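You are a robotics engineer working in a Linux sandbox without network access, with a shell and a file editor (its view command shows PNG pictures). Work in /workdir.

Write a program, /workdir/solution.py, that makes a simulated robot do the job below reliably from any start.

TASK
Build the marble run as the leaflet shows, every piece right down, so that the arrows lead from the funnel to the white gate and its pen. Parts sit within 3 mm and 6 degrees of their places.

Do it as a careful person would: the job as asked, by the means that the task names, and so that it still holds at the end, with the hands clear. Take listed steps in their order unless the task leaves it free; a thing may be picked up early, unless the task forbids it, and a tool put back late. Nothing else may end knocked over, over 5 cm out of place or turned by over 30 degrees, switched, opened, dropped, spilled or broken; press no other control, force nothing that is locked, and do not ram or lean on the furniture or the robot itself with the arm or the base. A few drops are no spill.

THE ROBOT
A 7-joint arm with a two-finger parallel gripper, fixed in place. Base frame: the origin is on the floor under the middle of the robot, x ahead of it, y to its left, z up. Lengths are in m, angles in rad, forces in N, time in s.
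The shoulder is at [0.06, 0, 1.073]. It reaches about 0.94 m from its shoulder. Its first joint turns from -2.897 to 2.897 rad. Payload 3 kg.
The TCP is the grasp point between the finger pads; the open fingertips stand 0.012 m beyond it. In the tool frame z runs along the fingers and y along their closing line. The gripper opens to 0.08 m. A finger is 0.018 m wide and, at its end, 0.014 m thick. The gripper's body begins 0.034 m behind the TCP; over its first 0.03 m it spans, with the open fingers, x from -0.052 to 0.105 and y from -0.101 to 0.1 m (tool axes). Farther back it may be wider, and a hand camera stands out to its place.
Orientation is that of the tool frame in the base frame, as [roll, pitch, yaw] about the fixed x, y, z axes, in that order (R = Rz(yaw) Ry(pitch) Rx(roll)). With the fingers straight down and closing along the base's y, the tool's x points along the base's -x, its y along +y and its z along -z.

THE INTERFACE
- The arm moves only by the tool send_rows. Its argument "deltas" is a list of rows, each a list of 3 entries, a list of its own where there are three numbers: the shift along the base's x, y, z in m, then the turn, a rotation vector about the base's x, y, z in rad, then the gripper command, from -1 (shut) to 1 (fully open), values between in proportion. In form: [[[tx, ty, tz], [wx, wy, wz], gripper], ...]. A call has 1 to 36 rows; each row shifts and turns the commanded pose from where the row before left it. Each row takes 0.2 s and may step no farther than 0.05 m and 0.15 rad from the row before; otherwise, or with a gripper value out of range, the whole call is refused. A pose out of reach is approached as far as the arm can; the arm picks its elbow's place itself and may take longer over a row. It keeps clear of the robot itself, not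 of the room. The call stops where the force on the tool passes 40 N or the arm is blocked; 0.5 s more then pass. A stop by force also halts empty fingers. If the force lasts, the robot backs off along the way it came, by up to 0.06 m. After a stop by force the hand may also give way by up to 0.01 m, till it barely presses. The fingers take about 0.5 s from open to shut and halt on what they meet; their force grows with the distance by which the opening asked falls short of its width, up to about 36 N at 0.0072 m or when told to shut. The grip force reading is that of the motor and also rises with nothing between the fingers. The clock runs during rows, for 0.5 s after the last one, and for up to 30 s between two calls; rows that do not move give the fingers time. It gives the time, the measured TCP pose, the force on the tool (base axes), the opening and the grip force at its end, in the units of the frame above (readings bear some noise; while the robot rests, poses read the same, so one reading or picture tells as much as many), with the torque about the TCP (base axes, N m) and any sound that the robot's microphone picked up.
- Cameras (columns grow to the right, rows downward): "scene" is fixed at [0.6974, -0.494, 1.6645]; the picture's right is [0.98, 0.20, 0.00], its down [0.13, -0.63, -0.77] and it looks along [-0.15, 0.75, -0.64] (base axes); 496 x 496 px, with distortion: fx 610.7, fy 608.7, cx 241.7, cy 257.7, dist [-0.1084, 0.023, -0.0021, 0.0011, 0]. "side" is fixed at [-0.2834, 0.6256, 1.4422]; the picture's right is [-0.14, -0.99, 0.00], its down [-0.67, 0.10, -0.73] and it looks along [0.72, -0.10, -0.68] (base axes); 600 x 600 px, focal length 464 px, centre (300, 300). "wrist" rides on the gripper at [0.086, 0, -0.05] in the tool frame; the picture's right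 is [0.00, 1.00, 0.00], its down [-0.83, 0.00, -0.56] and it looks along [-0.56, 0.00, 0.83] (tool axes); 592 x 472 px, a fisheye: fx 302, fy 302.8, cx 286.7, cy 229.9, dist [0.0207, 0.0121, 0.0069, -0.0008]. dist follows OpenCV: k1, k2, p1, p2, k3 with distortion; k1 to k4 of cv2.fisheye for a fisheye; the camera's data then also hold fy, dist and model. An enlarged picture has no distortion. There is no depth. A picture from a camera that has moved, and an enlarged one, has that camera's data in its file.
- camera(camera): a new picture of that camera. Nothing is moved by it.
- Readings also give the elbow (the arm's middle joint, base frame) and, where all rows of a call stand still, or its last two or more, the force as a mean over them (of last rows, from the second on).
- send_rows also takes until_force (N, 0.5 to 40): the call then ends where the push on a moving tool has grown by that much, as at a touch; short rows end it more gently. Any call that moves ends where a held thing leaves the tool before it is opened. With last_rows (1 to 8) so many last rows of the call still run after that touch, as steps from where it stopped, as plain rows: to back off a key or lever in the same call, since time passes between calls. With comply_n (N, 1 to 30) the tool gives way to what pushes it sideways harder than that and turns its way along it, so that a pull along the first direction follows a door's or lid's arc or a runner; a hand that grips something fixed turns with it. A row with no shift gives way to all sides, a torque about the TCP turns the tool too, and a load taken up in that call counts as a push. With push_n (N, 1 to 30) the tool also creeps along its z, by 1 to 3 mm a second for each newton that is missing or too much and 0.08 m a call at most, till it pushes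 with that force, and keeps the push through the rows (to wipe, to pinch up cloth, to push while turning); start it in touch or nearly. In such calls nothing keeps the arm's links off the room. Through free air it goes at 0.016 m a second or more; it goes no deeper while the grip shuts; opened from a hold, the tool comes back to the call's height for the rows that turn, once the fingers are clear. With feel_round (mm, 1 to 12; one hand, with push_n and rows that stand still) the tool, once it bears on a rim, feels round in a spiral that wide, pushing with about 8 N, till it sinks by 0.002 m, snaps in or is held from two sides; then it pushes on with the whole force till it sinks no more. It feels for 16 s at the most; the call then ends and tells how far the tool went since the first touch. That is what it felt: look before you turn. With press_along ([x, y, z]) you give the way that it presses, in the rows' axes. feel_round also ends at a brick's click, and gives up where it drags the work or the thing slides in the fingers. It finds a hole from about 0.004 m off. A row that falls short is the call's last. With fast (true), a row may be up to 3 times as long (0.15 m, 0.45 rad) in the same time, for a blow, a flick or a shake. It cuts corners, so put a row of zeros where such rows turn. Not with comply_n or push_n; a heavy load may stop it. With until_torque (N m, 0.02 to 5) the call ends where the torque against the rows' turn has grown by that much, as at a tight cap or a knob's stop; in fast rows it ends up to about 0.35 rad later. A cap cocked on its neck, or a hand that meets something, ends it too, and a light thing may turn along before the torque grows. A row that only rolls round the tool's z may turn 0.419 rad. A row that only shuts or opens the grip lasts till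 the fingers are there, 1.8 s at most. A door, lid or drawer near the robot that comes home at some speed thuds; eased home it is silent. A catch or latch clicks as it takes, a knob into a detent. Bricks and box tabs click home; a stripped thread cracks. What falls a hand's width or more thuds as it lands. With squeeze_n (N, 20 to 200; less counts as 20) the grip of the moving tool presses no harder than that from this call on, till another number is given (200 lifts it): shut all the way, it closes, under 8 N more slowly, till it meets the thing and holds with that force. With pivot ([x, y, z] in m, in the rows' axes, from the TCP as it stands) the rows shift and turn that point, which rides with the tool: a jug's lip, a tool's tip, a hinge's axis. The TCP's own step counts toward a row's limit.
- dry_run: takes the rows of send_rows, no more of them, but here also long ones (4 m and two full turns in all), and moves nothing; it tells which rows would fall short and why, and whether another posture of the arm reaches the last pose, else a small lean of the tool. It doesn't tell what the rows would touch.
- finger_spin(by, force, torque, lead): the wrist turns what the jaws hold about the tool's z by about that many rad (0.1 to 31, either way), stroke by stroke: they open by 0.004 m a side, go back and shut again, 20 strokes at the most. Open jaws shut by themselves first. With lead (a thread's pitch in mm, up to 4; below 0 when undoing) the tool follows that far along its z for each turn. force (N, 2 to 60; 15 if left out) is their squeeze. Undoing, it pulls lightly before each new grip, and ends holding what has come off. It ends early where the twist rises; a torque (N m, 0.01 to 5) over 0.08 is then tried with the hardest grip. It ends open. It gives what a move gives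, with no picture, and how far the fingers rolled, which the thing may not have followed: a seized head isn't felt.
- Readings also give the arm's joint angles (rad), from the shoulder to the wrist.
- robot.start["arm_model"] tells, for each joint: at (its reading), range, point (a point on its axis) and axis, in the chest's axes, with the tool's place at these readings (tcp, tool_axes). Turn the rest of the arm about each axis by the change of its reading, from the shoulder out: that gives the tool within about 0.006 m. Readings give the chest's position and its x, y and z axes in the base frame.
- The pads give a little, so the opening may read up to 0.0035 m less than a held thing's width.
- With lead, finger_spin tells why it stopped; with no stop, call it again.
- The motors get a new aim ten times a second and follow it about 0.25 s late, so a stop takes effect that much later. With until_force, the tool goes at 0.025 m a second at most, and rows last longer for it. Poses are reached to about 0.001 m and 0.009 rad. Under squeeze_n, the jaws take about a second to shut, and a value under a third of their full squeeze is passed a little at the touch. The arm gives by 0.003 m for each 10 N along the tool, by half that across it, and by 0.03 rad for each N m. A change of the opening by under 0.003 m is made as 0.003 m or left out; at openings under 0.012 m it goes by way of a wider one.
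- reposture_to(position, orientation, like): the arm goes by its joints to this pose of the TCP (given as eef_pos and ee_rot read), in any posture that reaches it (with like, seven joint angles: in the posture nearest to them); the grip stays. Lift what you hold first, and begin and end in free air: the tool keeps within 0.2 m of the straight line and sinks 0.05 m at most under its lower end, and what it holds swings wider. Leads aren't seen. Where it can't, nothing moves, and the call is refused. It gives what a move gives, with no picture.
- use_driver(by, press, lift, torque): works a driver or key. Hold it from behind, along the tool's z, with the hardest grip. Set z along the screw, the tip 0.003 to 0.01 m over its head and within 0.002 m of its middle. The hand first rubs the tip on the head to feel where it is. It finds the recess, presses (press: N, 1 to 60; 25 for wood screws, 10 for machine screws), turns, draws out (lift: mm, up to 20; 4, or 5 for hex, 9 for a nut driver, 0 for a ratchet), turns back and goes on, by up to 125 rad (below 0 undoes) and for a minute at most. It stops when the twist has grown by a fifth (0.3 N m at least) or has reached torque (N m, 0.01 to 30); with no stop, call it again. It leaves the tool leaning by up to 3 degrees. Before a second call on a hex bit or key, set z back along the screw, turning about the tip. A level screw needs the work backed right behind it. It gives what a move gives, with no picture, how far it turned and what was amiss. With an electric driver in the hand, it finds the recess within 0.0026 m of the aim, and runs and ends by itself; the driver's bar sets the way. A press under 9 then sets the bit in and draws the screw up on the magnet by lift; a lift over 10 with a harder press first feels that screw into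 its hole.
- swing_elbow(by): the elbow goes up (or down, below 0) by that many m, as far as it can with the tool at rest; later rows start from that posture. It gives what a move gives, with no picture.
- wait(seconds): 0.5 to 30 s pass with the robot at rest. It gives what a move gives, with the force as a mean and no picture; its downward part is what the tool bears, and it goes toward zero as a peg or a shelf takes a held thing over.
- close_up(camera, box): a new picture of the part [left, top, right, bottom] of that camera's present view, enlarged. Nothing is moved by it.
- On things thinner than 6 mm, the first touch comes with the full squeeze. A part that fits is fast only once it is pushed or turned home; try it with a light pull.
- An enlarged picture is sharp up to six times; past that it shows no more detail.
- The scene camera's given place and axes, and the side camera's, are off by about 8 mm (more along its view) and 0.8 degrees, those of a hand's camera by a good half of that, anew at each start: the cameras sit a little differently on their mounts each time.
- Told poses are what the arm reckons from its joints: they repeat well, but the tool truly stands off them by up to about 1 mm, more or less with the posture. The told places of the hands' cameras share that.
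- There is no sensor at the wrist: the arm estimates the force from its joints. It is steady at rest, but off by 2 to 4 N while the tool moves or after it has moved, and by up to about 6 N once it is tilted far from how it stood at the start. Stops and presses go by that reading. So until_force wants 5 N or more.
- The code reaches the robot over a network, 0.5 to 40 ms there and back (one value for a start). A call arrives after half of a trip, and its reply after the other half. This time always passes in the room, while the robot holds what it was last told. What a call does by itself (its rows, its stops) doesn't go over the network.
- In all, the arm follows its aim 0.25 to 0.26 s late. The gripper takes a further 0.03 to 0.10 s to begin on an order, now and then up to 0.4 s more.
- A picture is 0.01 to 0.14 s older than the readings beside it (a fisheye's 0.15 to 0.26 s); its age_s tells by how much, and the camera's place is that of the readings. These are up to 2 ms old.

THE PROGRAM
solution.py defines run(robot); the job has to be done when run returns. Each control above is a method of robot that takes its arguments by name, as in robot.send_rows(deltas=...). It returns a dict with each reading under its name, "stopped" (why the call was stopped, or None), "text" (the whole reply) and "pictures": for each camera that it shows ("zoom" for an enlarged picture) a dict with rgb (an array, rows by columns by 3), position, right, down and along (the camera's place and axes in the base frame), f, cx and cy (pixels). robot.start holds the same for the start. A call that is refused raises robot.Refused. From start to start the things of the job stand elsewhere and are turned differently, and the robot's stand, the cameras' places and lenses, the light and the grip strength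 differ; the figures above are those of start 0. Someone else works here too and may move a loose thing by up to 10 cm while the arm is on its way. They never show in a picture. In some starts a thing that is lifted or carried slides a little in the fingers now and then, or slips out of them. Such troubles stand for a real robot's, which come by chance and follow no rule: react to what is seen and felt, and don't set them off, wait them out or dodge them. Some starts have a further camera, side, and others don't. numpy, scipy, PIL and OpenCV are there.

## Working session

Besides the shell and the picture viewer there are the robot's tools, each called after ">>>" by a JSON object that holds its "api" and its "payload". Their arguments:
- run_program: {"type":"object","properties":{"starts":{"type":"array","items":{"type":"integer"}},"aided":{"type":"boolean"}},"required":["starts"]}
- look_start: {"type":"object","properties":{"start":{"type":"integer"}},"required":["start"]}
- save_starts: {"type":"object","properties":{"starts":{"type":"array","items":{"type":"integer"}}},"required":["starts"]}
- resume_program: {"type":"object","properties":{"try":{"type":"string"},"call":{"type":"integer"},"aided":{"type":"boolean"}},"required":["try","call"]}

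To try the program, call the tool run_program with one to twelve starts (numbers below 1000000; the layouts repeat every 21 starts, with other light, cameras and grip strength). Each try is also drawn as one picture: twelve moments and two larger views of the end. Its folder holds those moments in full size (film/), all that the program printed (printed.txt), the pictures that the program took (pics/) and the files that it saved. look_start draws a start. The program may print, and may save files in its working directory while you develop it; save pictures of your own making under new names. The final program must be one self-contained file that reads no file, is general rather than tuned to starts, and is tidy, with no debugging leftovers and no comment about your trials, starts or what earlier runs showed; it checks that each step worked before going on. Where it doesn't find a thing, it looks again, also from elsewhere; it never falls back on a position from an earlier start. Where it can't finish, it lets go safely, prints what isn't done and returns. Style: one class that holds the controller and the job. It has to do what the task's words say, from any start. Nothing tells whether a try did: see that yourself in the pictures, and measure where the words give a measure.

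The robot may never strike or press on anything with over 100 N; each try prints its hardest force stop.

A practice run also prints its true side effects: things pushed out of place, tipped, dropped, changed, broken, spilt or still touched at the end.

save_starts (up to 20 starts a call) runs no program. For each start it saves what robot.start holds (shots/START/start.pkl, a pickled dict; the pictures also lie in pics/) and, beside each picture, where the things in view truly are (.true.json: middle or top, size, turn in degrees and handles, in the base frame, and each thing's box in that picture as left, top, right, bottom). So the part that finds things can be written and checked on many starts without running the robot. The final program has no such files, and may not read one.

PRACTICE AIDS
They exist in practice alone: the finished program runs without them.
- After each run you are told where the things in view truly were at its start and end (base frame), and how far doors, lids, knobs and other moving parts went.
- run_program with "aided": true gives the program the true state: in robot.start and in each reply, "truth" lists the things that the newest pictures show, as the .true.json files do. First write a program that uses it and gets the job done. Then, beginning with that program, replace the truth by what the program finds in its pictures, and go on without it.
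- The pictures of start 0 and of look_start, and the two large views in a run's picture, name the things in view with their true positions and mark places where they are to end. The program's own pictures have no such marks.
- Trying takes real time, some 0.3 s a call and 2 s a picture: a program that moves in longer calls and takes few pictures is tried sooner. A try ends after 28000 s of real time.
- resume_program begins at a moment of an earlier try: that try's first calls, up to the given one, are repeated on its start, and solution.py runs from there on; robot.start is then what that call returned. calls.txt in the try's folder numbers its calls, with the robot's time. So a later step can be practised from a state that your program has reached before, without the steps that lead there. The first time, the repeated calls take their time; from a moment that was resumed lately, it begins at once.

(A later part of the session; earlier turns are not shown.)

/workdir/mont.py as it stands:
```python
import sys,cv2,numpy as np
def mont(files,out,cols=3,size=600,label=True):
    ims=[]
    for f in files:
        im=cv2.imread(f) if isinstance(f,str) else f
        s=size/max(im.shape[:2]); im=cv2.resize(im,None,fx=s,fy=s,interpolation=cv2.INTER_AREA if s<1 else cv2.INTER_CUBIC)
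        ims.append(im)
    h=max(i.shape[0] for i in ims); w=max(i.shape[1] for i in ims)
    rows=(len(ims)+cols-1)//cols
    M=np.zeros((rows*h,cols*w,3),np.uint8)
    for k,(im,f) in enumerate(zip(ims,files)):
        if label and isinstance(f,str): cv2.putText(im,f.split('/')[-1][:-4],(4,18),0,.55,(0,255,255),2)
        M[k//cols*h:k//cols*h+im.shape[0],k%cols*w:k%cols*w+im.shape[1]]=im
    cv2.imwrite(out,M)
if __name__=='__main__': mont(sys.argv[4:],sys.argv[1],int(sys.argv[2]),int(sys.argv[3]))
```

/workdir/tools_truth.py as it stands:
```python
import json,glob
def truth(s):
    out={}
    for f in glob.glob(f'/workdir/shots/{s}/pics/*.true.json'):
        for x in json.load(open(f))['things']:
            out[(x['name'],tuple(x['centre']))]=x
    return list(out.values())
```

```bash
cd /workdir && cat src/d_arm.py src/e_look.py
```

```text
class MarbleRun:
    """The controller and the job. A step that doesn't go as planned raises RuntimeError: a setback."""

    def __init__(self, robot):
        self.robot, self.reading = robot, robot.start
        self.arm = SimpleNamespace(**{name: np.array(value) for name, value in robot.start["arm_model"].items()})
        self.arm.chest = np.array(robot.start["chest position"])
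        self.shoulder = self.arm.chest + self.arm.point[0]
        self.aim, self.opening = self.tool(), FULL_OPENING
        self.mount = inv(self.tool()) @ make_view(robot.start["pictures"]["wrist"]).told
        self.seat = np.eye(4)    # how the camera truly sits on that mount
        self.board = self.base = self.grey = None
        self.pieces = [SimpleNamespace(colour=colour, kind=kind, pose=None, scale=1.0, step=None, tries=0, shunts=0)
                       for colour, kind, *_ in LEAFLET]
        self.held = self.hold = self.picked_at = None
        self.setbacks = 0    # in a row
        self.random = np.random.default_rng(0)

        # Until it is seen, the work is taken to be where the fixed camera looks, well below the hand.
        scene, level = make_view(robot.start["pictures"]["scene"]).pose, self.tool()[2, 3] - 0.3
        aim = scene[:3, 3] + scene[:3, 2] * (level - scene[2, 3]) / scene[2, 2]
        self.centre = np.r_[self.shoulder[:2] + 0.55 * unit((aim - self.shoulder)[:2]), level]
        self.ground = np.full((800, 800), level + 0.25, np.float32)

    # The arm

    def tool(self):
        """The measured pose of the tool."""
        return frame(self.reading["eef_pos"], Rotation.from_euler("xyz", self.reading["ee_rot"]).as_matrix().T)

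    def roll(self, tools):
        """About where the last joint stands at these poses."""
        angle = bearing(tools[..., :3, 3] - self.shoulder) - lean_and_yaw(tools)[1]
        return wrapped(angle, self.arm.range[6].mean())

    def chain(self, joints):
        """For sets of joint angles: the tool's pose, and a point on each joint's axis and that axis."""
        link = np.tile(shift(self.arm.chest), (len(joints), 1, 1))
        points, axes = [], []
        for angle, point, axis in zip((joints - self.arm.at).T, self.arm.point, self.arm.axis):
            points.append(moved(link, point))
            axes.append(link[:, :3, :3] @ axis)
            joint = np.tile(np.eye(4), (len(joints), 1, 1))
            joint[:, :3, :3] = Rotation.from_rotvec(angle[:, None] * axis).as_matrix()
            joint[:, :3, 3] = point - joint[:, :3, :3] @ point
            link = link @ joint
        return link @ frame(self.arm.tcp, self.arm.tool_axes), np.stack(points, 1), np.stack(axes, 1)

    def postures(self, tools):
        """Joint angles with the elbow up, and how far from its limits the arm then is (rad;
        negative where it doesn't reach)."""
        joints = np.tile([0, 0.3, 0, 1.8, 0, 1.05, 0], (len(tools), 1))
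        joints[:, 0], joints[:, 6] = bearing(tools[:, :3, 3] - self.shoulder), self.roll(tools)
        for _ in range(16):
            reached, points, axes = self.chain(joints)
            error = np.hstack([tools[:, :3, 3] - reached[:, :3, 3], 0.3 * turn_between(reached, tools)])
            effect = np.dstack([np.cross(axes, reached[:, None, :3, 3] - points), 0.3 * axes])
            effect[:, 2] = 0
            step = effect @ np.linalg.solve(effect.transpose(0, 2, 1) @ effect + 2e-4 * np.eye(6), error[..., None])
            joints += step[..., 0] / np.maximum(1, abs(step).max(1) / 0.4)
        low, high = self.arm.range.T.copy()
        low[3:6], high[4] = (0.55, -2.0, 0.2), 2.0    # short of a straight elbow or wrist
        spare = np.minimum(joints - low, high - joints).min(1)
        return joints, np.where(norm(error, axis=1) < 0.001, spare, -1.0)

    def between(self, start, end, bow):
        """Poses from start to end, round the shoulder. The wrist turns the way that its joint
        allows, and half way the fingers lean toward the robot by a further bow."""
        swing = wrapped(bearing(end[:3, 3] - self.shoulder) - bearing(start[:3, 3] - self.shoulder))
        ahead, across = turn(-swing * Z, self.shoulder) @ end, unit(np.cross(Z, start[:3, 3] - self.shoulder))
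        (lean, yaw), spin = lean_and_yaw(start), self.roll(start) - self.roll(end)
        tip, way = lean_and_yaw(ahead)[0] - lean, (ahead - start)[:3, 3]
        count = max(norm((end - start)[:3, 3]) / 0.03, (abs(spin + swing) + norm(tip) + 2 * abs(bow)) / 0.13)
        return np.array([turn(t * swing * Z, self.shoulder) @ shift(start[:3, 3] + t * way)
                         @ turn(lean + t * tip + np.sin(np.pi * t) * bow * across)
                         @ turn((yaw + t * spin) * Z) @ FINGERS_DOWN for t in np.linspace(0, 1, int(count) + 2)])

    def follow(self, poses, step=0.035, **options):
        """Moves through the poses and tells whether the tool got to the last one. A small miss of
        the move before is partly chance, so only half of it is made up for."""
        rows, grip, here = [], float(2 * self.opening / FULL_OPENING - 1), self.tool()
        way, twist, self.aim = (self.aim - here)[:3, 3], turn_between(here, self.aim), poses[-1]
        if norm(way) < 0.0015 and norm(twist) < 0.015:
            here = shift(way / 2) @ turn(twist / 2, here[:3, 3]) @ here
        for start, end in zip([here, *poses], poses):
            way, twist = end[:3, 3] - start[:3, 3], turn_between(start, end)
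            count = int(max(norm(way) / step, norm(twist) / 0.145)) + 1
            rows += [[(way / count).tolist(), (twist / count).tolist(), grip]] * count
        for first in range(0, len(rows), 36):
            self.reading = self.robot.send_rows(deltas=rows[first:first + 36], **options)
            self.check_grip()
            if self.reading["stopped"] or "out of reach" in self.reading["text"]:
                return False
        return True

    def approach(self, pose):
        """Comes down to a pose nearby in short moves, which end closer to it than a long one."""
        for rise in (0.006, 0.002, 0, 0, 0):
            if not self.follow([shift(rise * Z) @ pose], 0.012):
                raise RuntimeError("the arm was held up")
            if not rise and norm((self.tool() - pose)[:2, 3]) < 0.0004:
                return

    def lower(self, pose, beyond=0.0):
        """Goes gently down to a pose, or that much beyond it, but stops at a touch. Tells how far
        above the pose the tool then is."""
        self.follow([shift(-beyond * Z) @ pose], 0.0025, until_force=8)
        return self.tool()[2, 3] - pose[2, 3]

    def way_to(self, goal):
        """Poses that lead to above the goal, over everything in between, with the joints at ease."""
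        body, relief = hand_points(round(self.reading["gripper_width"], 2)), self.relief(self.held, 0.024)
        if self.held:
            body = np.concatenate([body, moved(inv(self.hold), self.held.scale * SURFACE[self.held.kind])])
        if not self.held or self.missing():
            relief = np.maximum(relief, self.ground.min() + 0.055)
        wide = self.relief(self.held, LINK + 0.1) + LINK    # the elbow strays on the way
        paths = [self.between(self.tool(), goal, bow) for bow in (0, 0.3, -0.3, 0.6)]
        for path in paths:
            heights, links = path[:, 2, 3], self.links(self.postures(path)[0])
            spare = np.minimum(self.headroom(relief, moved(path, body)), self.headroom(wide, links)) - 0.015
            needed = np.maximum(ndimage.maximum_filter1d(heights - spare, 3), heights.min() if self.held else heights)
            heights[:] = np.minimum(np.maximum.accumulate(needed), np.maximum.accumulate(needed[::-1])[::-1])
        ease = np.array([min(self.postures(path)[1].min(), 0.3) for path in paths])
        return paths[np.argmax(ease > ease.max() - 0.08)]

    def unwind(self):
        """Untwists the upper arm: raises it upright, and leans it back from there in its usual posture."""
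        heading, roll = bearing(self.tool()[:3, 3] - self.shoulder), self.arm.range[6].mean()
        joints = np.array([[heading, -back, 0, 1.75 + back, 0, 1.39, roll] for back in (0, 0.3)])
        upright, leaning = self.chain(joints)[0]
        self.follow([*self.way_to(upright), upright], 0.02)
        if self.tool()[2, 3] > upright[2, 3] - 0.05:
            angles = Rotation.from_matrix(leaning[:3, :3]).as_euler("xyz")
            self.reading = self.robot.reposture_to(position=leaning[:3, 3].tolist(), orientation=angles.tolist(),
                                                   like=joints[1].tolist())

    def travel(self, goal):
        """Goes to a pose anywhere over the table, and brings the elbow back up if it has strayed."""
        if abs(self.reading["joint angles"][2]) > 1.2:
            self.unwind()
        step = 0.018 if self.held else 0.04
        if self.follow(self.way_to(goal), step):
            elbow = self.chain(self.postures(self.tool()[None])[0])[1][0, 3]
            if norm(elbow - self.reading["elbow"]) > 0.065:
                self.reading = self.robot.swing_elbow(by=0.3)
            if self.follow([goal], step):
                return
        raise RuntimeError("the arm was held up on its way")

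    def grip(self, opening):
        self.opening = min(opening, FULL_OPENING)
        still = [[0, 0, 0], [0, 0, 0], float(2 * self.opening / FULL_OPENING - 1)]
        self.reading = self.robot.send_rows(deltas=[still] * 3)

    def check_grip(self):
        if self.held and self.reading["gripper_width"] < 0.008:
            piece, self.held = self.held, None
            piece.pose = None
            raise RuntimeError(f"the {piece.colour} {piece.kind} isn't in the hand")

    # Keeping clear

    def things(self, without=None):
        """The base and the pieces whose places are known."""
        return [thing for thing in (self.base, *self.pieces)
                if thing and thing.pose is not None and thing is not without]

    def missing(self):
        return [piece for piece in self.pieces if piece.pose is None]

    def cells(self, points):
        index = np.clip((points[..., :2] - self.centre[:2]) / CELL + len(self.ground) / 2, 0, len(self.ground) - 1)
        return index[..., 0].astype(int), index[..., 1].astype(int)

    def relief(self, without, gap):
        """The map of heights, with all but one of the things on it, and everything widened by a gap."""
        heights, rounds = self.ground.copy(), int(gap / 0.012) + 1
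        for points in map(surface, self.things(without)):
            np.maximum.at(heights, self.cells(points), points[:, 2])
        disc = cv2.getStructuringElement(cv2.MORPH_ELLIPSE, (2 * round(gap / rounds / CELL) + 1,) * 2)
        return cv2.dilate(heights, disc, iterations=rounds)

    def reliefs(self, without):
        """The maps that the hand has to clear and had better clear at work, and the one for the wrist."""
        return self.relief(without, 0.004), self.relief(without, 0.014), self.relief(without, LINK + 0.03) + LINK

    def headroom(self, relief, points):
        return (points[..., 2] - relief[self.cells(points)]).min(-1)

    def links(self, joints):
        """The centres of balls that hold the wrist and the forearm, which bulges to the left."""
        tools, points, axes = self.chain(joints)
        forearm = ((0, -0.01), (0, 0.08), (0.07, 0.075), (0.14, 0.06), (0.22, 0.03), (0.22, 0), (0.3, 0))
        return np.stack([moved(tools, -back * Z) for back in (0.15, 0.21, 0.26)]
                        + [points[:, 5] - back * axes[:, 4] + left * axes[:, 5] for back, left in forearm], 1)

    def strain(self, tools, opening, reliefs, reserve=0.08):
        """How awkward these poses of the tool are; infinite where something is in the way or the
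        arm doesn't reach them with some reserve (rad)."""
        (tight, roomy, wide), hand = reliefs, hand_points(round(min(opening, FULL_OPENING), 3))
        strain, left = np.full(len(tools), np.inf), np.flatnonzero(-tools[:, 2, 2] > np.cos(MOST_LEAN - reserve))
        left = left[self.headroom(tight, moved(tools[left], hand[::23])) > 0]
        for some in np.split(left, range(300, len(left), 300)) if len(left) else ():
            joints, spare = self.postures(tools[some])
            points = moved(tools[some], hand) - np.where(hand[:, 2:] > -0.03, 0.001, 0.004) * Z
            cost = (2 * norm(lean_and_yaw(tools[some])[0], axis=1) ** 2 + 5 * abs(tools[some, 2, 1])
                    + 5 * np.maximum(0.28 - spare, 0) + (self.headroom(roomy, points) < 0))
            clear = (self.headroom(tight, points) > 0) & (self.headroom(wide, self.links(joints)) > 0)
            strain[some] = np.where(clear & (spare > reserve), cost, np.inf)
        return strain

    # Looking

    def picture(self, point=None, half=0.09):
        """A view from the hand; given a point, an enlarged one of that much (m) to each side of it."""
        self.reading = self.robot.wait(seconds=0.5)    # pictures are older than the readings beside them
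        self.check_grip()
        if point is None:
            view = make_view(self.robot.camera(camera="wrist")["pictures"]["wrist"])
        else:
            lens = changed(make_view(self.robot.start["pictures"]["wrist"]), pose=self.tool() @ self.mount @ self.seat)
            radius = int(min(lens.focal[0] * np.arctan2(half, norm(point - lens.pose[:3, 3])), 170))
            spot = np.clip(project(lens, point).astype(int), radius, np.array(lens.rgb.shape[1::-1]) - radius - 1)
            box = np.r_[spot - radius, spot + radius].tolist()
            view = make_view(self.robot.close_up(camera="wrist", box=box)["pictures"]["zoom"])
        view.pose = view.told @ self.seat
        view.free = open_sight(view, self.mount @ self.seat, self.reading["gripper_width"])
        return mark_edges(view)

    def aim_camera(self, point, yaw, tilt, distance):
        """Points the camera at a point, as nearly as it can with the hand turned and tilted so."""
        across, tools, flaws = np.cross(unit((point - self.shoulder) * (1, 1, 0)), Z), [], []
        for more, lean, far in product(wrapped(circle(24)), (-0.4, -0.2, 0, 0.2, 0.4, 0.6), (1, 1.25, 1.55)):
            tool = turn(lean * across) @ turn((yaw + more) * Z) @ FINGERS_DOWN @ turn(tilt * Y)
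            tools.append(shift(point - moved(tool @ self.mount, far * distance * Z)) @ tool)
            flaws.append(2 * abs(more) + 3 * abs(lean) + 3 * far)
        hand, wrist = self.relief(None, 0.03) + 0.03, self.relief(None, LINK + 0.06) + LINK + 0.02
        flaws += self.strain(np.array(tools), FULL_OPENING, (hand, hand, wrist))
        if np.isfinite(flaws.min()):
            self.travel(tools[flaws.argmin()])

    def glance(self, point, yaw, tilt, distance):
        self.aim_camera(point, yaw, tilt, distance)
        return self.picture()

    def sweep(self, twist, thorough=False):
        """Views along the board's far side and back along its near side."""
        span, count, distance = (1.35, 6, 0.27) if thorough else (1.1, 4, 0.33)
        yaw, stations = bearing(self.board.pose[:3, 0]) + twist, np.linspace(-span, span, count) * self.board.half[1]
        far = [(0.11 * X + y * Y, yaw + 2.7 + 1.5 * y, 0.5) for y in stations]
        near = [(-0.05 * X - y * Y, yaw, 0.25) for y in stations]
        return [self.glance(moved(self.board.pose, point), yaw, tilt, distance) for point, yaw, tilt in far + near]

    def reseat(self, seat, views):
        self.seat = seat
        for view in views:
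            view.pose = view.told @ seat

    def map_room(self, spots):
        cells = np.dstack([*(np.indices(self.ground.shape) + 0.5 - len(self.ground) / 2) * CELL, 0 * self.ground])
        on_board = (abs(moved(inv(self.board.pose), cells + self.centre)[..., :2]) < self.board.half).all(2)
        self.ground = np.float32(self.board.pose[2, 3] - BOARD * ~on_board)
        clutter = find_clutter(spots, self.board)
        np.maximum.at(self.ground, self.cells(clutter), clutter[:, 2])

    def survey(self, twist):
        """Calibrates the camera and finds the board, what stands round it and the base. Gives the views."""
        yaw, near = bearing(self.centre - self.shoulder) + twist, self.centre
        views = [self.glance(near, yaw + more, tilt, distance)
                 for more, tilt, distance in ((0, 0, 0.5), (-1.3, 0.55, 0.45), (1.3, 0.55, 0.45), (2.9, 0.55, 0.45))]
        for swept in (False, True):
            views += self.sweep(twist) if swept else []
            seat, spots = calibrate(views)
            self.reseat(seat if swept else self.seat, views)
            self.board = find_board(views, np.r_[near[:2], find_level(views, near)])
            near = self.board.pose[:3, 3]
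            self.map_room(spots)
        base = find_base(views, self.board)
        self.reseat(self.seat @ fit_camera(base, views, 0.005), views)
        if sighting([base], views) < SEEN:
            raise RuntimeError("the base wasn't found")
        views += [self.glance(base.pose[:3, 3], yaw + more, tilt, 0.22)
                  for more, tilt in ((-1.4, 0), (0, -0.1), (0.7, 0.55), (1.5, 0), (3.0, 0.1))]
        for slack in (0.003, 0.0015):
            self.reseat(self.seat @ fit_camera(base, views, slack), views)
        self.base, self.grey = base, tone(surface(base), views)
        self.board = find_board(views, np.r_[near[:2], base.pose[2, 3]])
        self.map_room(spots)
        for piece in self.pieces:
            piece.scale = base.scale
        return views

    def built(self):
        return sorted((piece for piece in self.pieces if piece.step is not None), key=lambda piece: piece.step)

    def loose(self):
        return [piece for piece in self.things(self.base) if piece.step is None]

    def track_run(self, views, guesses):
        """Follows the base, which may slide, with all that is built on it, from guesses at its pose."""
        run, loose, fits = [self.base, *self.built()], self.loose(), []
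        for guess in guesses:
            there = [changed(thing, pose=guess @ inv(self.base.pose) @ thing.pose) for thing in run]
            motion = fit_motion(there, views, 0.004, (0.002, 0.002, 0.03), loose)
            there = [changed(thing, pose=motion @ thing.pose) for thing in there]
            fits.append((sighting(there, views, loose), there))
        score, there = max(fits, key=lambda found: found[0])
        if score < FAINT:
            raise RuntimeError("the base isn't where it was")
        for thing, found in zip(run, there):
            thing.pose = found.pose

    def shows(self, piece, views):
        return refit(piece, facing(views, middle(piece), 5), self.things(piece), 0.002).score > SEEN

    def review(self, thorough):
        """Looks over the whole table, and counts what has moved as missing. Gives the views."""
        views = self.sweep(self.random.uniform(-0.5, 0.5), thorough)
        self.track_run(views, [self.base.pose, find_base(views, self.board).pose])
        for point in moved(self.base.pose, grid([-0.09, 0.09], [-0.11, 0.11], [0])) if thorough else ():
            views.append(self.glance(point, bearing(point - self.shoulder) + 2.7, 0.6, 0.3))
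        for piece in self.built()[::-1] + self.loose():
            if not (self.is_loaded(piece) or self.shows(piece, views) or self.shows(piece, self.study(piece)[1])):
                piece.pose = piece.step = None
        return views

    def hunt(self, views, phantoms, propped=False):
        """Looks for the missing pieces in the views, and from close by at those it isn't sure of.
        What turns out to be something else is added to the phantoms."""
        wanted = self.missing()
        find_pieces(wanted, views, self.board, self.grey, self.things() + phantoms, propped)
        for piece in wanted:
            guess = changed(piece)
            if piece.pose is not None and piece.score < SURE and not self.inspect(piece, SURE):
                phantoms.append(guess)

    def take_stock(self):
        """Finds where everything is. While pieces are missing, it also looks on top of the run, and
        then over the table again, from nearer by."""
        phantoms = []
        self.hunt(self.review(thorough=False) if self.base else self.survey(0.3 * self.setbacks), phantoms)
        for step in self.steps_left()[:2]:
            for piece in [piece for piece in self.missing() if piece.colour == LEAFLET[step][0]][:1]:
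                piece.pose = self.place_of(step)
                self.inspect(piece, SURE)
        views = self.review(thorough=True) if self.missing() else []
        for propped in (False, False, True, True):
            if self.missing():
                self.hunt(views, phantoms, propped)

    def study(self, piece):
        """Whole and enlarged views of a piece from two sides, showing its arrow or window if they can."""
        point = middle(piece)
        outward = bearing(point - self.shoulder) + 0.6
        yaw = bearing(piece.pose[:3, 1]) if piece.kind in ("gate", "chute") else outward
        if piece.kind == "chute" and np.cos(yaw - outward) < 0:
            yaw += np.pi
        whole, enlarged = [], []
        for more in (-0.6, 0.6):
            self.aim_camera(point, yaw + more, -0.1, 0.24)
            whole.append(self.picture())
            enlarged.append(self.picture(point))
        return whole, enlarged

    def refine(self, piece, found, views):
        """Gives a piece its exact pose. A gate is looked at again until its window has been faced."""
        others = self.things(piece)
        for _ in range(3):
            found = refit(find_window(found, views, others) if piece.kind == "gate" else found, views, others, 0.001)
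            surprise, piece.pose = norm(turn_between(piece.pose, found.pose)), found.pose
            if piece.kind != "gate" or surprise < 0.3 or piece.pose[2, 2] < 0.9:
                return
            views = views[-2:] + self.study(piece)[1]

    def inspect(self, piece, least=SEEN):
        """Measures a loose piece from close by and gives the whole views. If it doesn't reach the
        least score, it counts as missing, and there are none."""
        (whole, enlarged), others = self.study(piece), self.things(piece)
        spot = np.r_[middle(piece)[:2], self.board.pose[2, 3] - BOARD]
        found = find_askew(piece, enlarged, others)
        for propped in (False, True):
            if not propped or found.score < SURE:
                anew = recognise(piece, spot, bearing(piece.pose[:3, 0]), enlarged, others, propped)
                if anew.score > found.score + 0.02 and own_score(anew, enlarged, nearby(others, spot)) > SEEN:
                    found = anew
        if found.score < least or colour_misses(found, enlarged, self.grey, [piece.colour]) > 1.3:
            piece.pose = None
            return []
        self.refine(piece, found, enlarged)
        return whole

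    def check_neighbours(self, piece, views):
        for other in self.things(piece):
            if norm(middle(other) - middle(piece)) < 0.25 and len(facing(views, middle(other), 2)) == 2:
                if agreement([other], views, grid(*[around(0.002, 0.002)] * 3), self.things(other)).max() < FAINT:
                    raise RuntimeError("something has been moved")

    def measure_hold(self, view):
        """Finds how the piece sits in the hand."""
        piece, tool = self.held, self.tool()
        piece.pose = tool @ inv(self.hold)
        found = find_slid(piece, tool, view, self.things(piece))
        if found.score < SEEN:
            raise RuntimeError(f"the {piece.colour} {piece.kind} sits oddly in the hand")
        if piece.kind != "chute":    # a round piece's spin hardly shows from here, and the pads keep it
            found = spun(found, -bearing((inv(piece.pose) @ found.pose)[:3, 0]))
        piece.pose, self.hold = found.pose, inv(found.pose) @ tool
```

```bash
cd /workdir && cat src/f_job.py; cat exp/devlog.py; cat dev.py
```

```text
    # Planning

    def place_of(self, step):
        """The pose that the leaflet gives the piece of a step."""
        _, _, along, storey, yaw = LEAFLET[step]
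        place = self.base.scale * np.array([SPACING * along, 0, FIRST_FOOT + STOREY * storey])
        return shift(self.base.pose[:3, 3]) @ turn(bearing(self.base.pose[:3, 0]) * Z) @ shift(place) @ turn(yaw * Z)

    def is_loaded(self, piece):
        """Whether another piece is built on this one."""
        return piece.step is not None and any(
            other.step > piece.step and set(columns(other.step)) & set(columns(piece.step)) for other in self.built())

    def parking(self, piece, tilt, reliefs):
        """Poses for setting a piece down on free parts of the board (yaws x spots), and which fit."""
        half = self.board.half - 0.03
        spots = moved(self.board.pose, grid(around(half[0], 0.01), around(half[1], 0.01), [0]))
        room = cKDTree(np.concatenate([surface(thing)[:, :2] for thing in self.things(piece)])).query(spots[:, :2])[0]
        room -= 0.3 * np.maximum(abs(norm((spots - self.shoulder)[:, :2], axis=1) - 0.55) - 0.08, 0)
        chosen = []
        for _ in range(6):
            chosen.append(spots[room.argmax()])
            room[norm(spots - chosen[-1], axis=1) < 0.06] = -1
        poses = np.array([[resting(piece, spot, tilt, yaw, spin_of(piece)).pose for spot in chosen]
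                          for yaw in circle(16)])
        under = reliefs[1][self.cells(moved(poses, piece.scale * SURFACE[piece.kind][::5]))]
        return poses, (abs(under - self.board.pose[2, 3]) < 0.001).all(2)

    def move_costs(self, piece, holds, flaws, width, targets, reliefs):
        """How awkward it is to take a piece to these targets (yaws x spots) by each of these holds.
        Only the holds that are best for picking it up are tried."""
        costs = np.full((*targets.shape[:2], len(holds)), np.inf)
        ends, some = (piece.pose, targets[0, 0]), np.flatnonzero(np.isfinite(flaws) & from_above(targets[0, 0] @ holds))
        for pose in ends:
            corners = moved(pose @ holds[some], hand_blocks(width + PLAY).reshape(-1, 3))
            some = some[corners[..., 2].min(1) > self.ground.min()]
        picks = flaws[some] + self.strain(piece.pose @ holds[some], width + PLAY, reliefs)
        leans = np.arccos(-(targets[0, 0] @ holds[some])[:, 2, 2].clip(-1))
        best = np.argsort(picks + 2 * leans ** 2)[:min(np.isfinite(picks).sum(), 600)]
        best = best[fits_hand(piece, holds[some[best]], width, ends)][:40 if targets.shape[1] > 1 else 120]
        puts = self.strain((targets[:, :, None] @ holds[some[best]]).reshape(-1, 4, 4), width + PLAY, reliefs)
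        costs[..., some[best]] = picks[best] + puts.reshape(*targets.shape[:2], len(best))
        return costs

    def first_move(self, piece, pose, stops, goals, easy, reliefs):
        """The hold, its width and the target of the first move that takes a piece from a pose to
        one of the goals, setting it down at these tilts on the way. In an easy insertion the
        fingers point down and have a good hold."""
        there = changed(piece, pose=pose)
        holds, widths, flaws = all_holds(there)
        if stops:
            targets, fitting = self.parking(piece, stops[0], reliefs)
        else:
            targets, fitting = goals[:, None], np.ones((len(goals), 1), bool)
            flaws[rubs_column(piece, holds, widths.max()) | easy & ((holds[:, 2, 2] > -0.93) | (flaws >= 2))] = np.inf
        flaws += self.random.uniform(0, 0.4 + 0.3 * self.setbacks, len(holds))    # so as not to repeat a bad hold
        costs = np.full((*fitting.shape, len(holds)), np.inf)
        for width in set(widths):
            some = widths == width
            costs[..., some] = self.move_costs(there, holds[some], flaws[some], width, targets, reliefs)
        costs[~fitting] = np.inf
        for yaw in np.argsort(costs.min((1, 2)))[:4 if stops == [0] else None]:
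            spot, hold = np.unravel_index(costs[yaw].argmin(), costs[yaw].shape)
            if np.isinf(costs[yaw, spot, hold]):
                break
            move = SimpleNamespace(hold=holds[hold], width=widths[hold], target=targets[yaw, spot], final=not stops)
            if move.final or goals is None or self.first_move(piece, move.target, stops[1:], goals, easy, reliefs):
                return move
        return None

    def plan(self, piece, step):
        """The first move on the simplest way that brings a piece to its place, if that is free.
        Failing that, a move that brings it nearer to upright, or at least into the open."""
        spins = [0] if piece.kind in ("gate", "chute") else circle(24)
        goals = np.array([self.place_of(step) @ turn(spin * Z) for spin in spins])
        tilt, reliefs = rest_of(piece), self.reliefs(piece)
        others = [other for other in self.loose() if other is not piece]
        if within(0.003, others, surface(changed(piece, pose=goals[0]))).any():
            return None
        ways = [([], goals, True), ([0], goals, True), ([], goals, False)]
        ways += [([tilt, 0], goals, True), ([tilt], goals, False)]
        if tilt:
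            nearer = [other for other in np.radians([0, 90, -90]) if abs(other) < abs(tilt)]
            ways += [([other], None, False) for other in [*nearer, tilt]]
        moves = (self.first_move(piece, piece.pose, *way, reliefs) for way in ways)
        return next(filter(None, moves), None)

    def pinch(self, piece):
        """A move without a target, that takes a hemmed-in round piece by whatever sides there is room for."""
        points, reliefs, moves = surface(piece), self.reliefs(piece), []
        for yaw in circle(36):
            upright = shift(points.mean(0)) @ turn(yaw * Z) @ FINGERS_DOWN
            across = moved(inv(upright), points)[:, 1]
            centred = upright @ shift((across.min() + across.max()) / 2 * Y)
            tools = np.array([centred @ turn(lean * Y) @ shift(-0.005 * Z) for lean in around(0.9, 0.1)])
            costs = self.strain(tools, np.ptp(across) + PLAY, reliefs) + 100 * np.ptp(across)
            moves += [SimpleNamespace(hold=inv(piece.pose) @ tool, width=np.ptp(across), target=None, cost=cost)
                      for tool, cost in zip(tools, costs) if np.isfinite(cost)]
        return min(moves, key=lambda move: move.cost, default=None)

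    def make_room(self, piece, step):
        """A loose piece next to this one or to its place, or else this one, and a move into the open."""
        needed = cKDTree(np.concatenate([surface(piece), surface(changed(piece, pose=self.place_of(step)))]))

        def gap(other):
            return needed.query(surface(other))[0].min()
        for other in sorted(self.loose(), key=lambda other: (other.shunts, other is piece, gap(other))):
            if gap(other) < 0.1 and other.shunts < 4 and self.inspect(other):
                move = self.first_move(other, other.pose, [rest_of(other)], None, False, self.reliefs(other))
                move = move or (other.kind != "chute" and self.pinch(other))
                if move:
                    other.shunts += 1
                    return other, move
        raise RuntimeError(f"there is no way to take the {piece.colour} {piece.kind}")

    # Handling

    def pick(self, piece, move):
        """Makes sure that the piece is still there, grips it and lifts it."""
        self.grip(move.width + PLAY)
        self.travel(above(piece.pose @ move.hold, 0.055))
        found = refit(piece, [self.picture(middle(piece))], self.things(piece), 0.001)
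        if found.score < 0.2:
            raise RuntimeError(f"the {piece.colour} {piece.kind} isn't where it was")
        self.approach(above(piece.pose @ move.hold, 0.038))
        if self.lower(piece.pose @ move.hold) > 0.003:
            raise RuntimeError("the fingers met something on their way down")
        self.grip(0)
        self.held, self.hold, self.picked_at = piece, inv(piece.pose) @ self.tool(), self.tool()
        if move.target is not None and abs(self.reading["gripper_width"] + 0.001 - move.width) > 0.004:
            self.release()
            raise RuntimeError(f"the fingers missed the {piece.colour} {piece.kind}")
        self.follow([above(self.tool(), 0.02)], 0.01)

    def release(self):
        self.held.pose, self.held = self.tool() @ inv(self.hold), None
        self.grip(self.reading["gripper_width"] + PLAY)
        self.follow([above(self.tool(), 0.045)], 0.015)

    def tool_for(self, target):
        """The tool's pose that puts the held piece at a target, if there is just room for it."""
        tool, hand = target @ self.hold, self.relief(self.held, CELL)
        reliefs = hand, hand, self.relief(self.held, LINK + 0.02) + LINK
        if np.isinf(self.strain(shift(0.003 * Z) @ tool[None], self.reading["gripper_width"], reliefs, 0)[0]):
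            raise RuntimeError(f"the {self.held.colour} {self.held.kind} has slid too far in the hand")
        return tool

    def set_down(self, target):
        self.travel(shift(0.035 * Z) @ target @ self.hold)
        self.measure_hold(self.picture(self.tool()[:3, 3], 0.06))
        tool = self.tool_for(target)
        self.approach(shift(0.02 * Z) @ tool)
        self.lower(tool, 0.005)
        self.release()

    def socket_pose(self, step, spin, view):
        """Where a step's piece goes: into the sockets, measured anew where the view shows them,
        and a little toward its ideal place, lest their play add up."""
        ideal, sockets = self.place_of(step), []
        for column in columns(step):
            below = [self.base, *(piece for piece in self.built() if column in columns(piece.step))][-1]
            planned = below.pose if below is self.base else self.place_of(below.step)
            found = refit(below, [view], self.things(below), 0.001)
            if found.score < 0.2 and draw(view, outline([below], view.pose[:3, 3], self.things(below)))[2].sum() > 400:
                raise RuntimeError("the run isn't where it was")
            socket = moved(sized(self.base), SPACING * column * X) * (1, 1, 0) + ideal[2, 3] * Z
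            sockets.append(moved((found if found.score > SEEN else below).pose @ inv(planned), socket))
        centre = np.mean(sockets, 0)
        yaw = wrapped(bearing(sockets[-1] - sockets[0]) - bearing(self.base.pose[:3, 0])) if sockets[1:] else 0
        off = (ideal[:3, 3] - centre) * (1, 1, 0)
        return shift(centre + unit(off) * min(0.55 * norm(off), 0.001) - ideal[:3, 3]) @ ideal @ turn((yaw + spin) * Z)

    def insert(self, step, target):
        """Lines the held piece up with its sockets, feels it down into them and lets go. One that
        catches on a rim is let go as well: it then drops home, whereas a pull may lift the run."""
        piece, spin = self.held, bearing((inv(self.place_of(step)) @ target)[:3, 0])
        stations = np.array([shift(0.03 * Z) @ target @ self.hold @ shift(y * Y) for y in (0.04, -0.04, 0)])
        strain = self.strain(stations, self.reading["gripper_width"], self.reliefs(piece))
        self.travel(stations[np.argmin(strain + (0, 1, 3))] if np.isfinite(strain).any() else stations[-1])
        view = self.picture((self.tool()[:3, 3] + target[:3, 3]) / 2, 0.08)
        self.measure_hold(view)
        target = self.socket_pose(step, spin, view)
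        self.follow([shift(0.03 * Z) @ self.tool_for(target), shift(0.024 * Z) @ target @ self.hold], 0.015)
        self.measure_hold(self.picture(self.tool()[:3, 3], 0.06))
        self.approach(shift((SPIGOT + 0.003) * Z) @ self.tool_for(target))
        if self.lower(target @ self.hold, 0.005) > SPIGOT + 0.0025:
            raise RuntimeError(f"the {piece.colour} {piece.kind} didn't go in")
        self.release()
        piece.pose = target

    def is_seated(self, piece, step):
        """Whether a piece is right down at its place and turned as the leaflet shows. At first its
        turn is judged strictly, as later pieces may add to it."""
        off = inv(self.place_of(step)) @ piece.pose
        ends = MIDDLE + np.outer(np.subtract(columns(step), LEAFLET[step][2]), SPACING * X)
        ways, yaw = moved(off, ends) - ends, bearing(off[:3, 0]) if piece.kind in ("gate", "chute") else 0
        return (norm(ways.mean(0)[:2]) < 0.0026 and abs(ways[:, 2]).max() < 0.003 and off[2, 2] > np.cos(0.08)
                and abs(yaw) < min(0.035 + 0.008 * piece.tries, 0.08))

    def confirm(self, piece, step):
        """Counts a step as done if its piece is seen to be seated."""
        whole, enlarged = self.study(piece)
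        self.track_run(whole + enlarged, [self.base.pose])
        found = find_askew(piece, enlarged, self.things(piece))
        if found.score < SEEN:
            raise RuntimeError(f"the {piece.colour} {piece.kind} isn't where it was put")
        self.refine(piece, found, enlarged)
        if self.is_seated(piece, step):
            piece.step = step

    # The job

    def advance(self, step):
        """Brings a piece for this step to its place, or one move nearer to it."""
        (colour, kind), place = LEAFLET[step][:2], self.place_of(step)[:3, 3]
        choice = [piece for piece in self.loose() if piece.colour == colour]
        if not choice:
            raise RuntimeError(f"no {colour} {kind} was found")

        def rank(piece):
            """First one that is there already, then those that the growing run would hem in."""
            distance, hemmed = norm(middle(piece) - place), within(0.07, [self.base], middle(piece)[:2])
            return distance > 0.04, piece.tries // 4, not hemmed, distance - piece.pose[2, 2]
        piece = min(choice, key=rank)
        piece.tries += 1
        views = self.inspect(piece)
        if not views:
            raise RuntimeError(f"the {colour} {kind} isn't where it was")
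        if not self.setbacks:
            self.check_neighbours(piece, views)
        if self.is_seated(piece, step):
            piece.step = step
            return
        move = self.plan(piece, step)
        if not move:
            piece, move = self.make_room(piece, step)
        self.pick(piece, move)
        if move.target is None:
            self.free_hand()
        elif move.final:
            self.insert(step, move.target)
            self.confirm(piece, step)
        else:
            self.set_down(move.target)

    def free_hand(self):
        """Draws the hand up, and lowers what it holds onto a free part of the board."""
        self.follow([above(self.tool(), 0.03)], 0.015)
        if self.held:
            reliefs = self.reliefs(self.held)
            parkings = [self.parking(self.held, tilt, reliefs) for tilt in RESTS[self.held.kind]]
            tools = np.concatenate([poses[fitting] for poses, fitting in parkings]) @ self.hold
            strain = self.strain(tools, self.reading["gripper_width"] + PLAY, reliefs)
            tool = tools[strain.argmin()] if np.isfinite(strain).any() else self.picked_at
            self.travel(shift(0.035 * Z) @ tool)
            self.lower(tool, 0.005)
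            self.release()

    def steps_left(self):
        return sorted(set(range(len(LEAFLET))) - {piece.step for piece in self.pieces})

    def check_run(self):
        """Looks once more at the topmost pieces, which are in place only if all below them are."""
        for piece in self.built()[:-1]:
            if not self.is_loaded(piece):
                step, piece.step = piece.step, None
                self.confirm(piece, step)

    def build(self):
        for _ in range(90):
            try:
                if self.setbacks:
                    self.free_hand()
                if self.setbacks or not self.base:
                    self.take_stock()
                if self.steps_left():
                    self.advance(self.steps_left()[0])
                if not self.steps_left():
                    self.check_run()
                self.setbacks = 0
            except (RuntimeError, ValueError, cv2.error, self.robot.Refused) as setback:
                print(f"Setback: {setback}.")
                self.setbacks += 1
            if self.setbacks > 9 or not self.steps_left():
                break
        self.finish()

    def finish(self):
        """Leaves the hand empty and clear, and tells what isn't done."""
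        try:
            self.free_hand()
        except (RuntimeError, ValueError, cv2.error, self.robot.Refused):
            self.held = None
            self.lower(shift((self.ground.min() - self.tool()[2, 3]) * Z) @ self.tool())
            self.grip(FULL_OPENING)
            self.follow([above(self.tool(), 0.1)])
        left = ", ".join(" ".join(LEAFLET[step][:2]) for step in self.steps_left())
        print(f"Not built in: {left}." if left else "The marble run is built.")


def run(robot):
    MarbleRun(robot).build()


import time, pickle, traceback, functools
LOG=open('log.txt','w',buffering=1); T0=time.time(); ME=[None]; PICS=[0]
def L(*a): print(f'[{time.time()-T0:.0f}]',*a,file=LOG)
def mm(v): return '('+' '.join(f'{x*1e3:.1f}' for x in np.ravel(v))+')'
def dg(v): return '('+' '.join(f'{np.degrees(x):.1f}' for x in np.ravel(v))+')'
def diff(a,b): return mm(moved(b,MIDDLE)-moved(a,MIDDLE))+dg(turn_between(a,b))
def dshow(v,things,others):
    u,n,sh=draw(v,outline(things,v.pose[:3,3],others)); im=np.ascontiguousarray(v.rgb[...,::-1])
    for p in u[sh>0]: cv2.circle(im,tuple((p*8).round().astype(int).tolist()),7,(0,255,0),-1,cv2.LINE_AA,3)
    return im
_refit=refit
def refit(piece,views,others,slack=.003):
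    r=_refit(piece,views,others,slack); who=traceback.extract_stack(limit=2)[0].name
    if who in ('inspect','polish','pick','socket_pose','find_askew','shows','refine'):
        L('   refit',who,getattr(piece,'colour','base'),f'{r.score:.2f}',diff(piece.pose,r.pose),[getattr(v,'n',0) for v in views])
        if who!='shows':
            for v in views: cv2.imwrite(f'v{v.n:03d}.jpg',dshow(v,[r],others))
    return r
def wrap(name,after):
    f=getattr(MarbleRun,name)
    def g(self,*a,**k):
        b=self.base.pose if self.base else None
        r=f(self,*a,**k); self.was=b
        try: after(self,r,*a)
        except Exception as e: L('LOGBUG',name,repr(e))
        return r
    setattr(MarbleRun,name,g)
def _pic(s,r,*a):
    PICS[0]+=1; r.n=PICS[0]
    pickle.dump((changed(r,tones=0,strength=0,angles=0,free=0,rgb=cv2.imencode('.jpg',r.rgb,[1,97,7,0x111111])[1]),s.reading['gripper_width'],s.tool(),s.base,s.pieces,s.held,s.hold),open('views.pkl','ab'))
wrap('picture',_pic)
def _fol(s,r,poses,*a):
    if traceback.extract_stack(limit=3)[0].name=='approach': L('    app',mm((s.tool()-poses[-1])[:3,3]),mm(turn_between(poses[-1],s.tool())))
    q=np.array(s.reading['joint angles']); d=q-s.postures(s.tool()[None])[0][0]
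    if (not r and 'as was asked' not in str(s.reading['stopped'])): L('   follow',r,str(s.reading['stopped'] or (not r and 'reach'))[:110].replace('\n',' '),'short',mm((poses[-1]-s.tool())[:3,3]),'q',q.round(1).tolist(),'F',s.reading['contact_force'])
wrap('follow',_fol)
wrap('travel',lambda s,r,g:abs(s.reading['joint angles'][2])>1.3 and L('  flipped',np.round(s.reading['joint angles'],1).tolist()))
wrap('lower',lambda s,r,p,*a:L('  lower',mm(r),'xy',mm((s.tool()-p)[:2,3])))
wrap('grip',lambda s,r,o:o or L('  grip',s.reading['gripper_width'],s.reading['gripper_force']))
wrap('track_run',lambda s,r,v,*a:L('  track',True,diff(s.was,s.base.pose),f'{sighting([s.base,*s.built()],v):.2f}'))
wrap('is_seated',lambda s,r,p,k:norm((s.place_of(k)-p.pose)[:3,3])>.03 or L('  seated',k,p.colour,r,diff(s.place_of(k),p.pose)))
def state(s): pickle.dump({k:v for k,v in vars(s).items() if k not in('robot','reading')}|{'reading':{k:v for k,v in s.reading.items() if k!='pictures'}},open(f'state{PICS[0]:03d}.pkl','wb'))
def _plan(s,m,p,k):
    if not m: state(s); return L('PLAN none',k,p.colour)
    L('PLAN',k,p.colour,p.kind,mm(middle(p)),f'tilt {np.degrees(np.arccos(p.pose[2,2].clip(-1,1))):.0f}','final' if m.final else 'park'+mm(m.target[:3,3]),'hold',mm(m.hold[:3,3]),'leans',dg([norm(lean_and_yaw(x@m.hold)[0]) for x in (p.pose,m.target)]),'clock',s.reading['clock'])
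wrap('plan',_plan)
def _sur(s,r,*a):
    state(s); L('SURVEY seat',mm(s.seat[:3,3]),mm(turn_between(np.eye(4),s.seat)),'scale',round(s.base.scale,4),'base',mm(moved(sized(s.base),np.array([0,-.0275,.01]))),dg(bearing(s.base.pose[:3,0])),'missing',[p.colour for p in s.pieces if p.pose is None])
def _rev(s,r,*a):
    _sur(s,r)
    if s.missing():
        T=s.robot.camera(camera='scene').get('truth',[]); C={p.colour for p in s.missing()}
        L('TRUE',[(t['name'].split()[0],t['centre'],t.get('tilt'),t['yaw']) for t in T if t['name'].split()[0] in C and 'marble' in t['name'] and min(norm(middle(p)-t['centre']) for p in s.things())>.01])
wrap('take_stock',_rev); wrap('review',lambda s,r:L('  review',len(r),[p.colour for p in s.missing()],'pic',PICS[0]))
wrap('unwind',lambda s,r:L('  unwind',np.round(s.reading['joint angles'],1).tolist(),s.reading['stopped'],s.reading['eef_pos']))
wrap('inspect',lambda s,r,p,*a:(a or not r) and L('  inspect',p.colour,a,bool(r) and mm(middle(p)),'pic',PICS[0]))
wrap('make_room',lambda s,r,*a:L('  ROOM',r[0].colour,'pinch' if r[1].target is None else mm(r[1].target[:3,3]),round(r[1].width,4)))
def _si(self,*a): Exception.__init__(self,*a); L('SETBACK',*a,'pic',PICS[0],'>'.join([f.name for f in traceback.extract_stack() if f.name not in('g','_si')][-3:]))
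class RuntimeError(Exception): __init__=_si
FAULT=0.0
def run(robot):
    F={}; RNG=np.random.default_rng()
    class R:
        def __getattr__(_,n): return getattr(robot,n)
        def send_rows(_,deltas,**k):
            if not s.held: F['at']=None; F['n']=0
            elif FAULT and 'until_force' not in k:
                if F['at'] is None: F['at']=RNG.integers(2,38) if RNG.random()<FAULT else 1e9
                i=F['at']-F['n']; F['n']+=len(deltas)
                if 0<=i<len(deltas):
                    g=min(1.,2*(s.reading['gripper_width']+.006)/.08-1); z=[0,0,0]
                    if i: robot.send_rows(deltas=deltas[:i])
                    r=robot.send_rows(deltas=[deltas[i],[*deltas[i][:2],g],[z,z,g],[z,z,g],[[0,0,.03],z,g],[z,z,g],[z,z,-1.]]); L('DROP at',mm(r['eef_pos'])); return r
            return robot.send_rows(deltas=deltas,**k)
        def swing_elbow(_,by):
            a=s.reading; r=robot.swing_elbow(by=by); m=s.chain(s.postures(s.tool()[None])[0])[1][0,3]
            L('    swing',a['joint angles'][1:3],r['joint angles'][1:3],mm(a['elbow']-m),mm(r['elbow']-m),mm(np.array(r['eef_pos'])-a['eef_pos'])); return r
    s=MarbleRun(R())
    try: s.build()
    except Exception as e: L('CRASH',repr(e),[(f.name,f.lineno) for f in traceback.extract_tb(e.__traceback__) if f.name!='g']); print('CRASH',repr(e)[:200])
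    finally: state(s); L('END',len(s.built()),'clock',s.reading['clock'])
import glob,json,time,pickle,sys,os
exec(compile(''.join(open(f'/workdir/src/{_f}.py').read() for _f in 'a_geometry b_camera c_fit c_find c_hold d_arm e_look f_job'.split()),'/workdir/solution.py','exec'))
from tools_truth import truth
from mont import mont
np.set_printoptions(precision=3,suppress=True,linewidth=200)
MOUNT=frame([0.0858,0,-0.0497],[[0,1,0],[-.8269,0,-.5623],[-.5623,0,.8269]])
RUNS={int(d.split('start')[1]):d for d in sorted(glob.glob('/workdir/runs/00[78]_start*'))}
def loadpic(f):
    p=json.load(open(f[:-3]+'json')); p['rgb']=cv2.imread(f)[...,::-1].copy(); return p
def load(s):
    V=[make_view(loadpic(f)) for f in sorted(glob.glob(RUNS[s]+'/pics/*wrist.png'))]
    for v in V: v.free=open_sight(v,MOUNT,.08)
    return V
def tz(s): return [t for t in truth(s%21) if 'base' in t['name']][0]['foot_top_z'][0]-.006
def show(v,things,others=(),crop=None,size=400):
    st=outline(things,v.pose[:3,3],others); u,n,sh=draw(v,st); sh=sh>0
    if crop is None: c=(u[sh].min(0)+u[sh].max(0))/2 if sh.any() else v.centre; r=np.ptp(u[sh],axis=0).max()*.65 if sh.any() else 200
    else: c=np.array(v.rgb.shape[1::-1])/2; r=c[0]
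    k=size/(2*r); A=np.array([[k,0,size/2-k*c[0]],[0,k,size/2-k*c[1]]]); im=cv2.warpAffine(v.rgb[...,::-1],A,(size,size),flags=cv2.INTER_CUBIC)
    for p in u[sh]@A[:,:2].T+A[:,2]: cv2.circle(im,tuple((p*8).round().astype(int).tolist()),5,(0,255,0),-1,cv2.LINE_AA,3)
    return im
def true(s,name): return [t for t in truth(s%21) if name in t['name']]
def err(s,p,T=None):
    T=min(T or true(s,p.colour),key=lambda t:norm(t['centre']-middle(p)))
    c=moved(sized(p),SURFACE[p.kind][:,2].max()/2*Z)
    o=f"{norm(c-T['centre'])*1e3:.0f}"
    dt=np.degrees(np.arccos(min(1,p.pose[2,2])))-T['tilt']; dy=np.degrees(wrapped(bearing(p.pose[:3,0])-np.radians(T['yaw'])))
    return o+(f"t{dt:.0f}" if abs(dt)>4 else '')+(f"y{dy:.0f}" if p.kind=='chute' and abs(dy)>2 else '')
def records(run):
    R={}; f=open(f'/workdir/runs/{run}/views.pkl','rb')
    while True:
        try: r=pickle.load(f)
        except EOFError: return R
        R[r[0].n]=r
_R={}
def at(run,n):
    """(controller, view) at picture n of a run"""
    if run not in _R: _R[run]=records(run)
    v,w,tool,base,pieces,held,hold=pickle.loads(pickle.dumps(_R[run][n]))
    s=MarbleRun.__new__(MarbleRun); vars(s).update(pickle.load(open(sorted(glob.glob(f'/workdir/runs/{run}/state*.pkl'))[0],'rb')))
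    s.base,s.pieces,s.held,s.hold=base,pieces,held,hold
    s.reading.update(eef_pos=tool[:3,3],ee_rot=Rotation.from_matrix(tool[:3,:3]).as_euler('xyz'),gripper_width=w)
    v.rgb=cv2.imdecode(v.rgb,1); v.pose=v.told@s.seat; v.free=open_sight(v,s.mount@s.seat,w)
    return s,mark_edges(v)
def pc(s,colour,near=None): return min((p for p in s.pieces if p.colour==colour and p.pose is not None),key=lambda p:0 if near is None else norm(middle(p)[:2]-near))
def tile(ims,cols,f='/tmp/m.png'):
    ims=list(ims); ims+=[0*ims[0]]*(-len(ims)%cols); cv2.imwrite(f,np.vstack([np.hstack(ims[i:i+cols]) for i in range(0,len(ims),cols)]))
```

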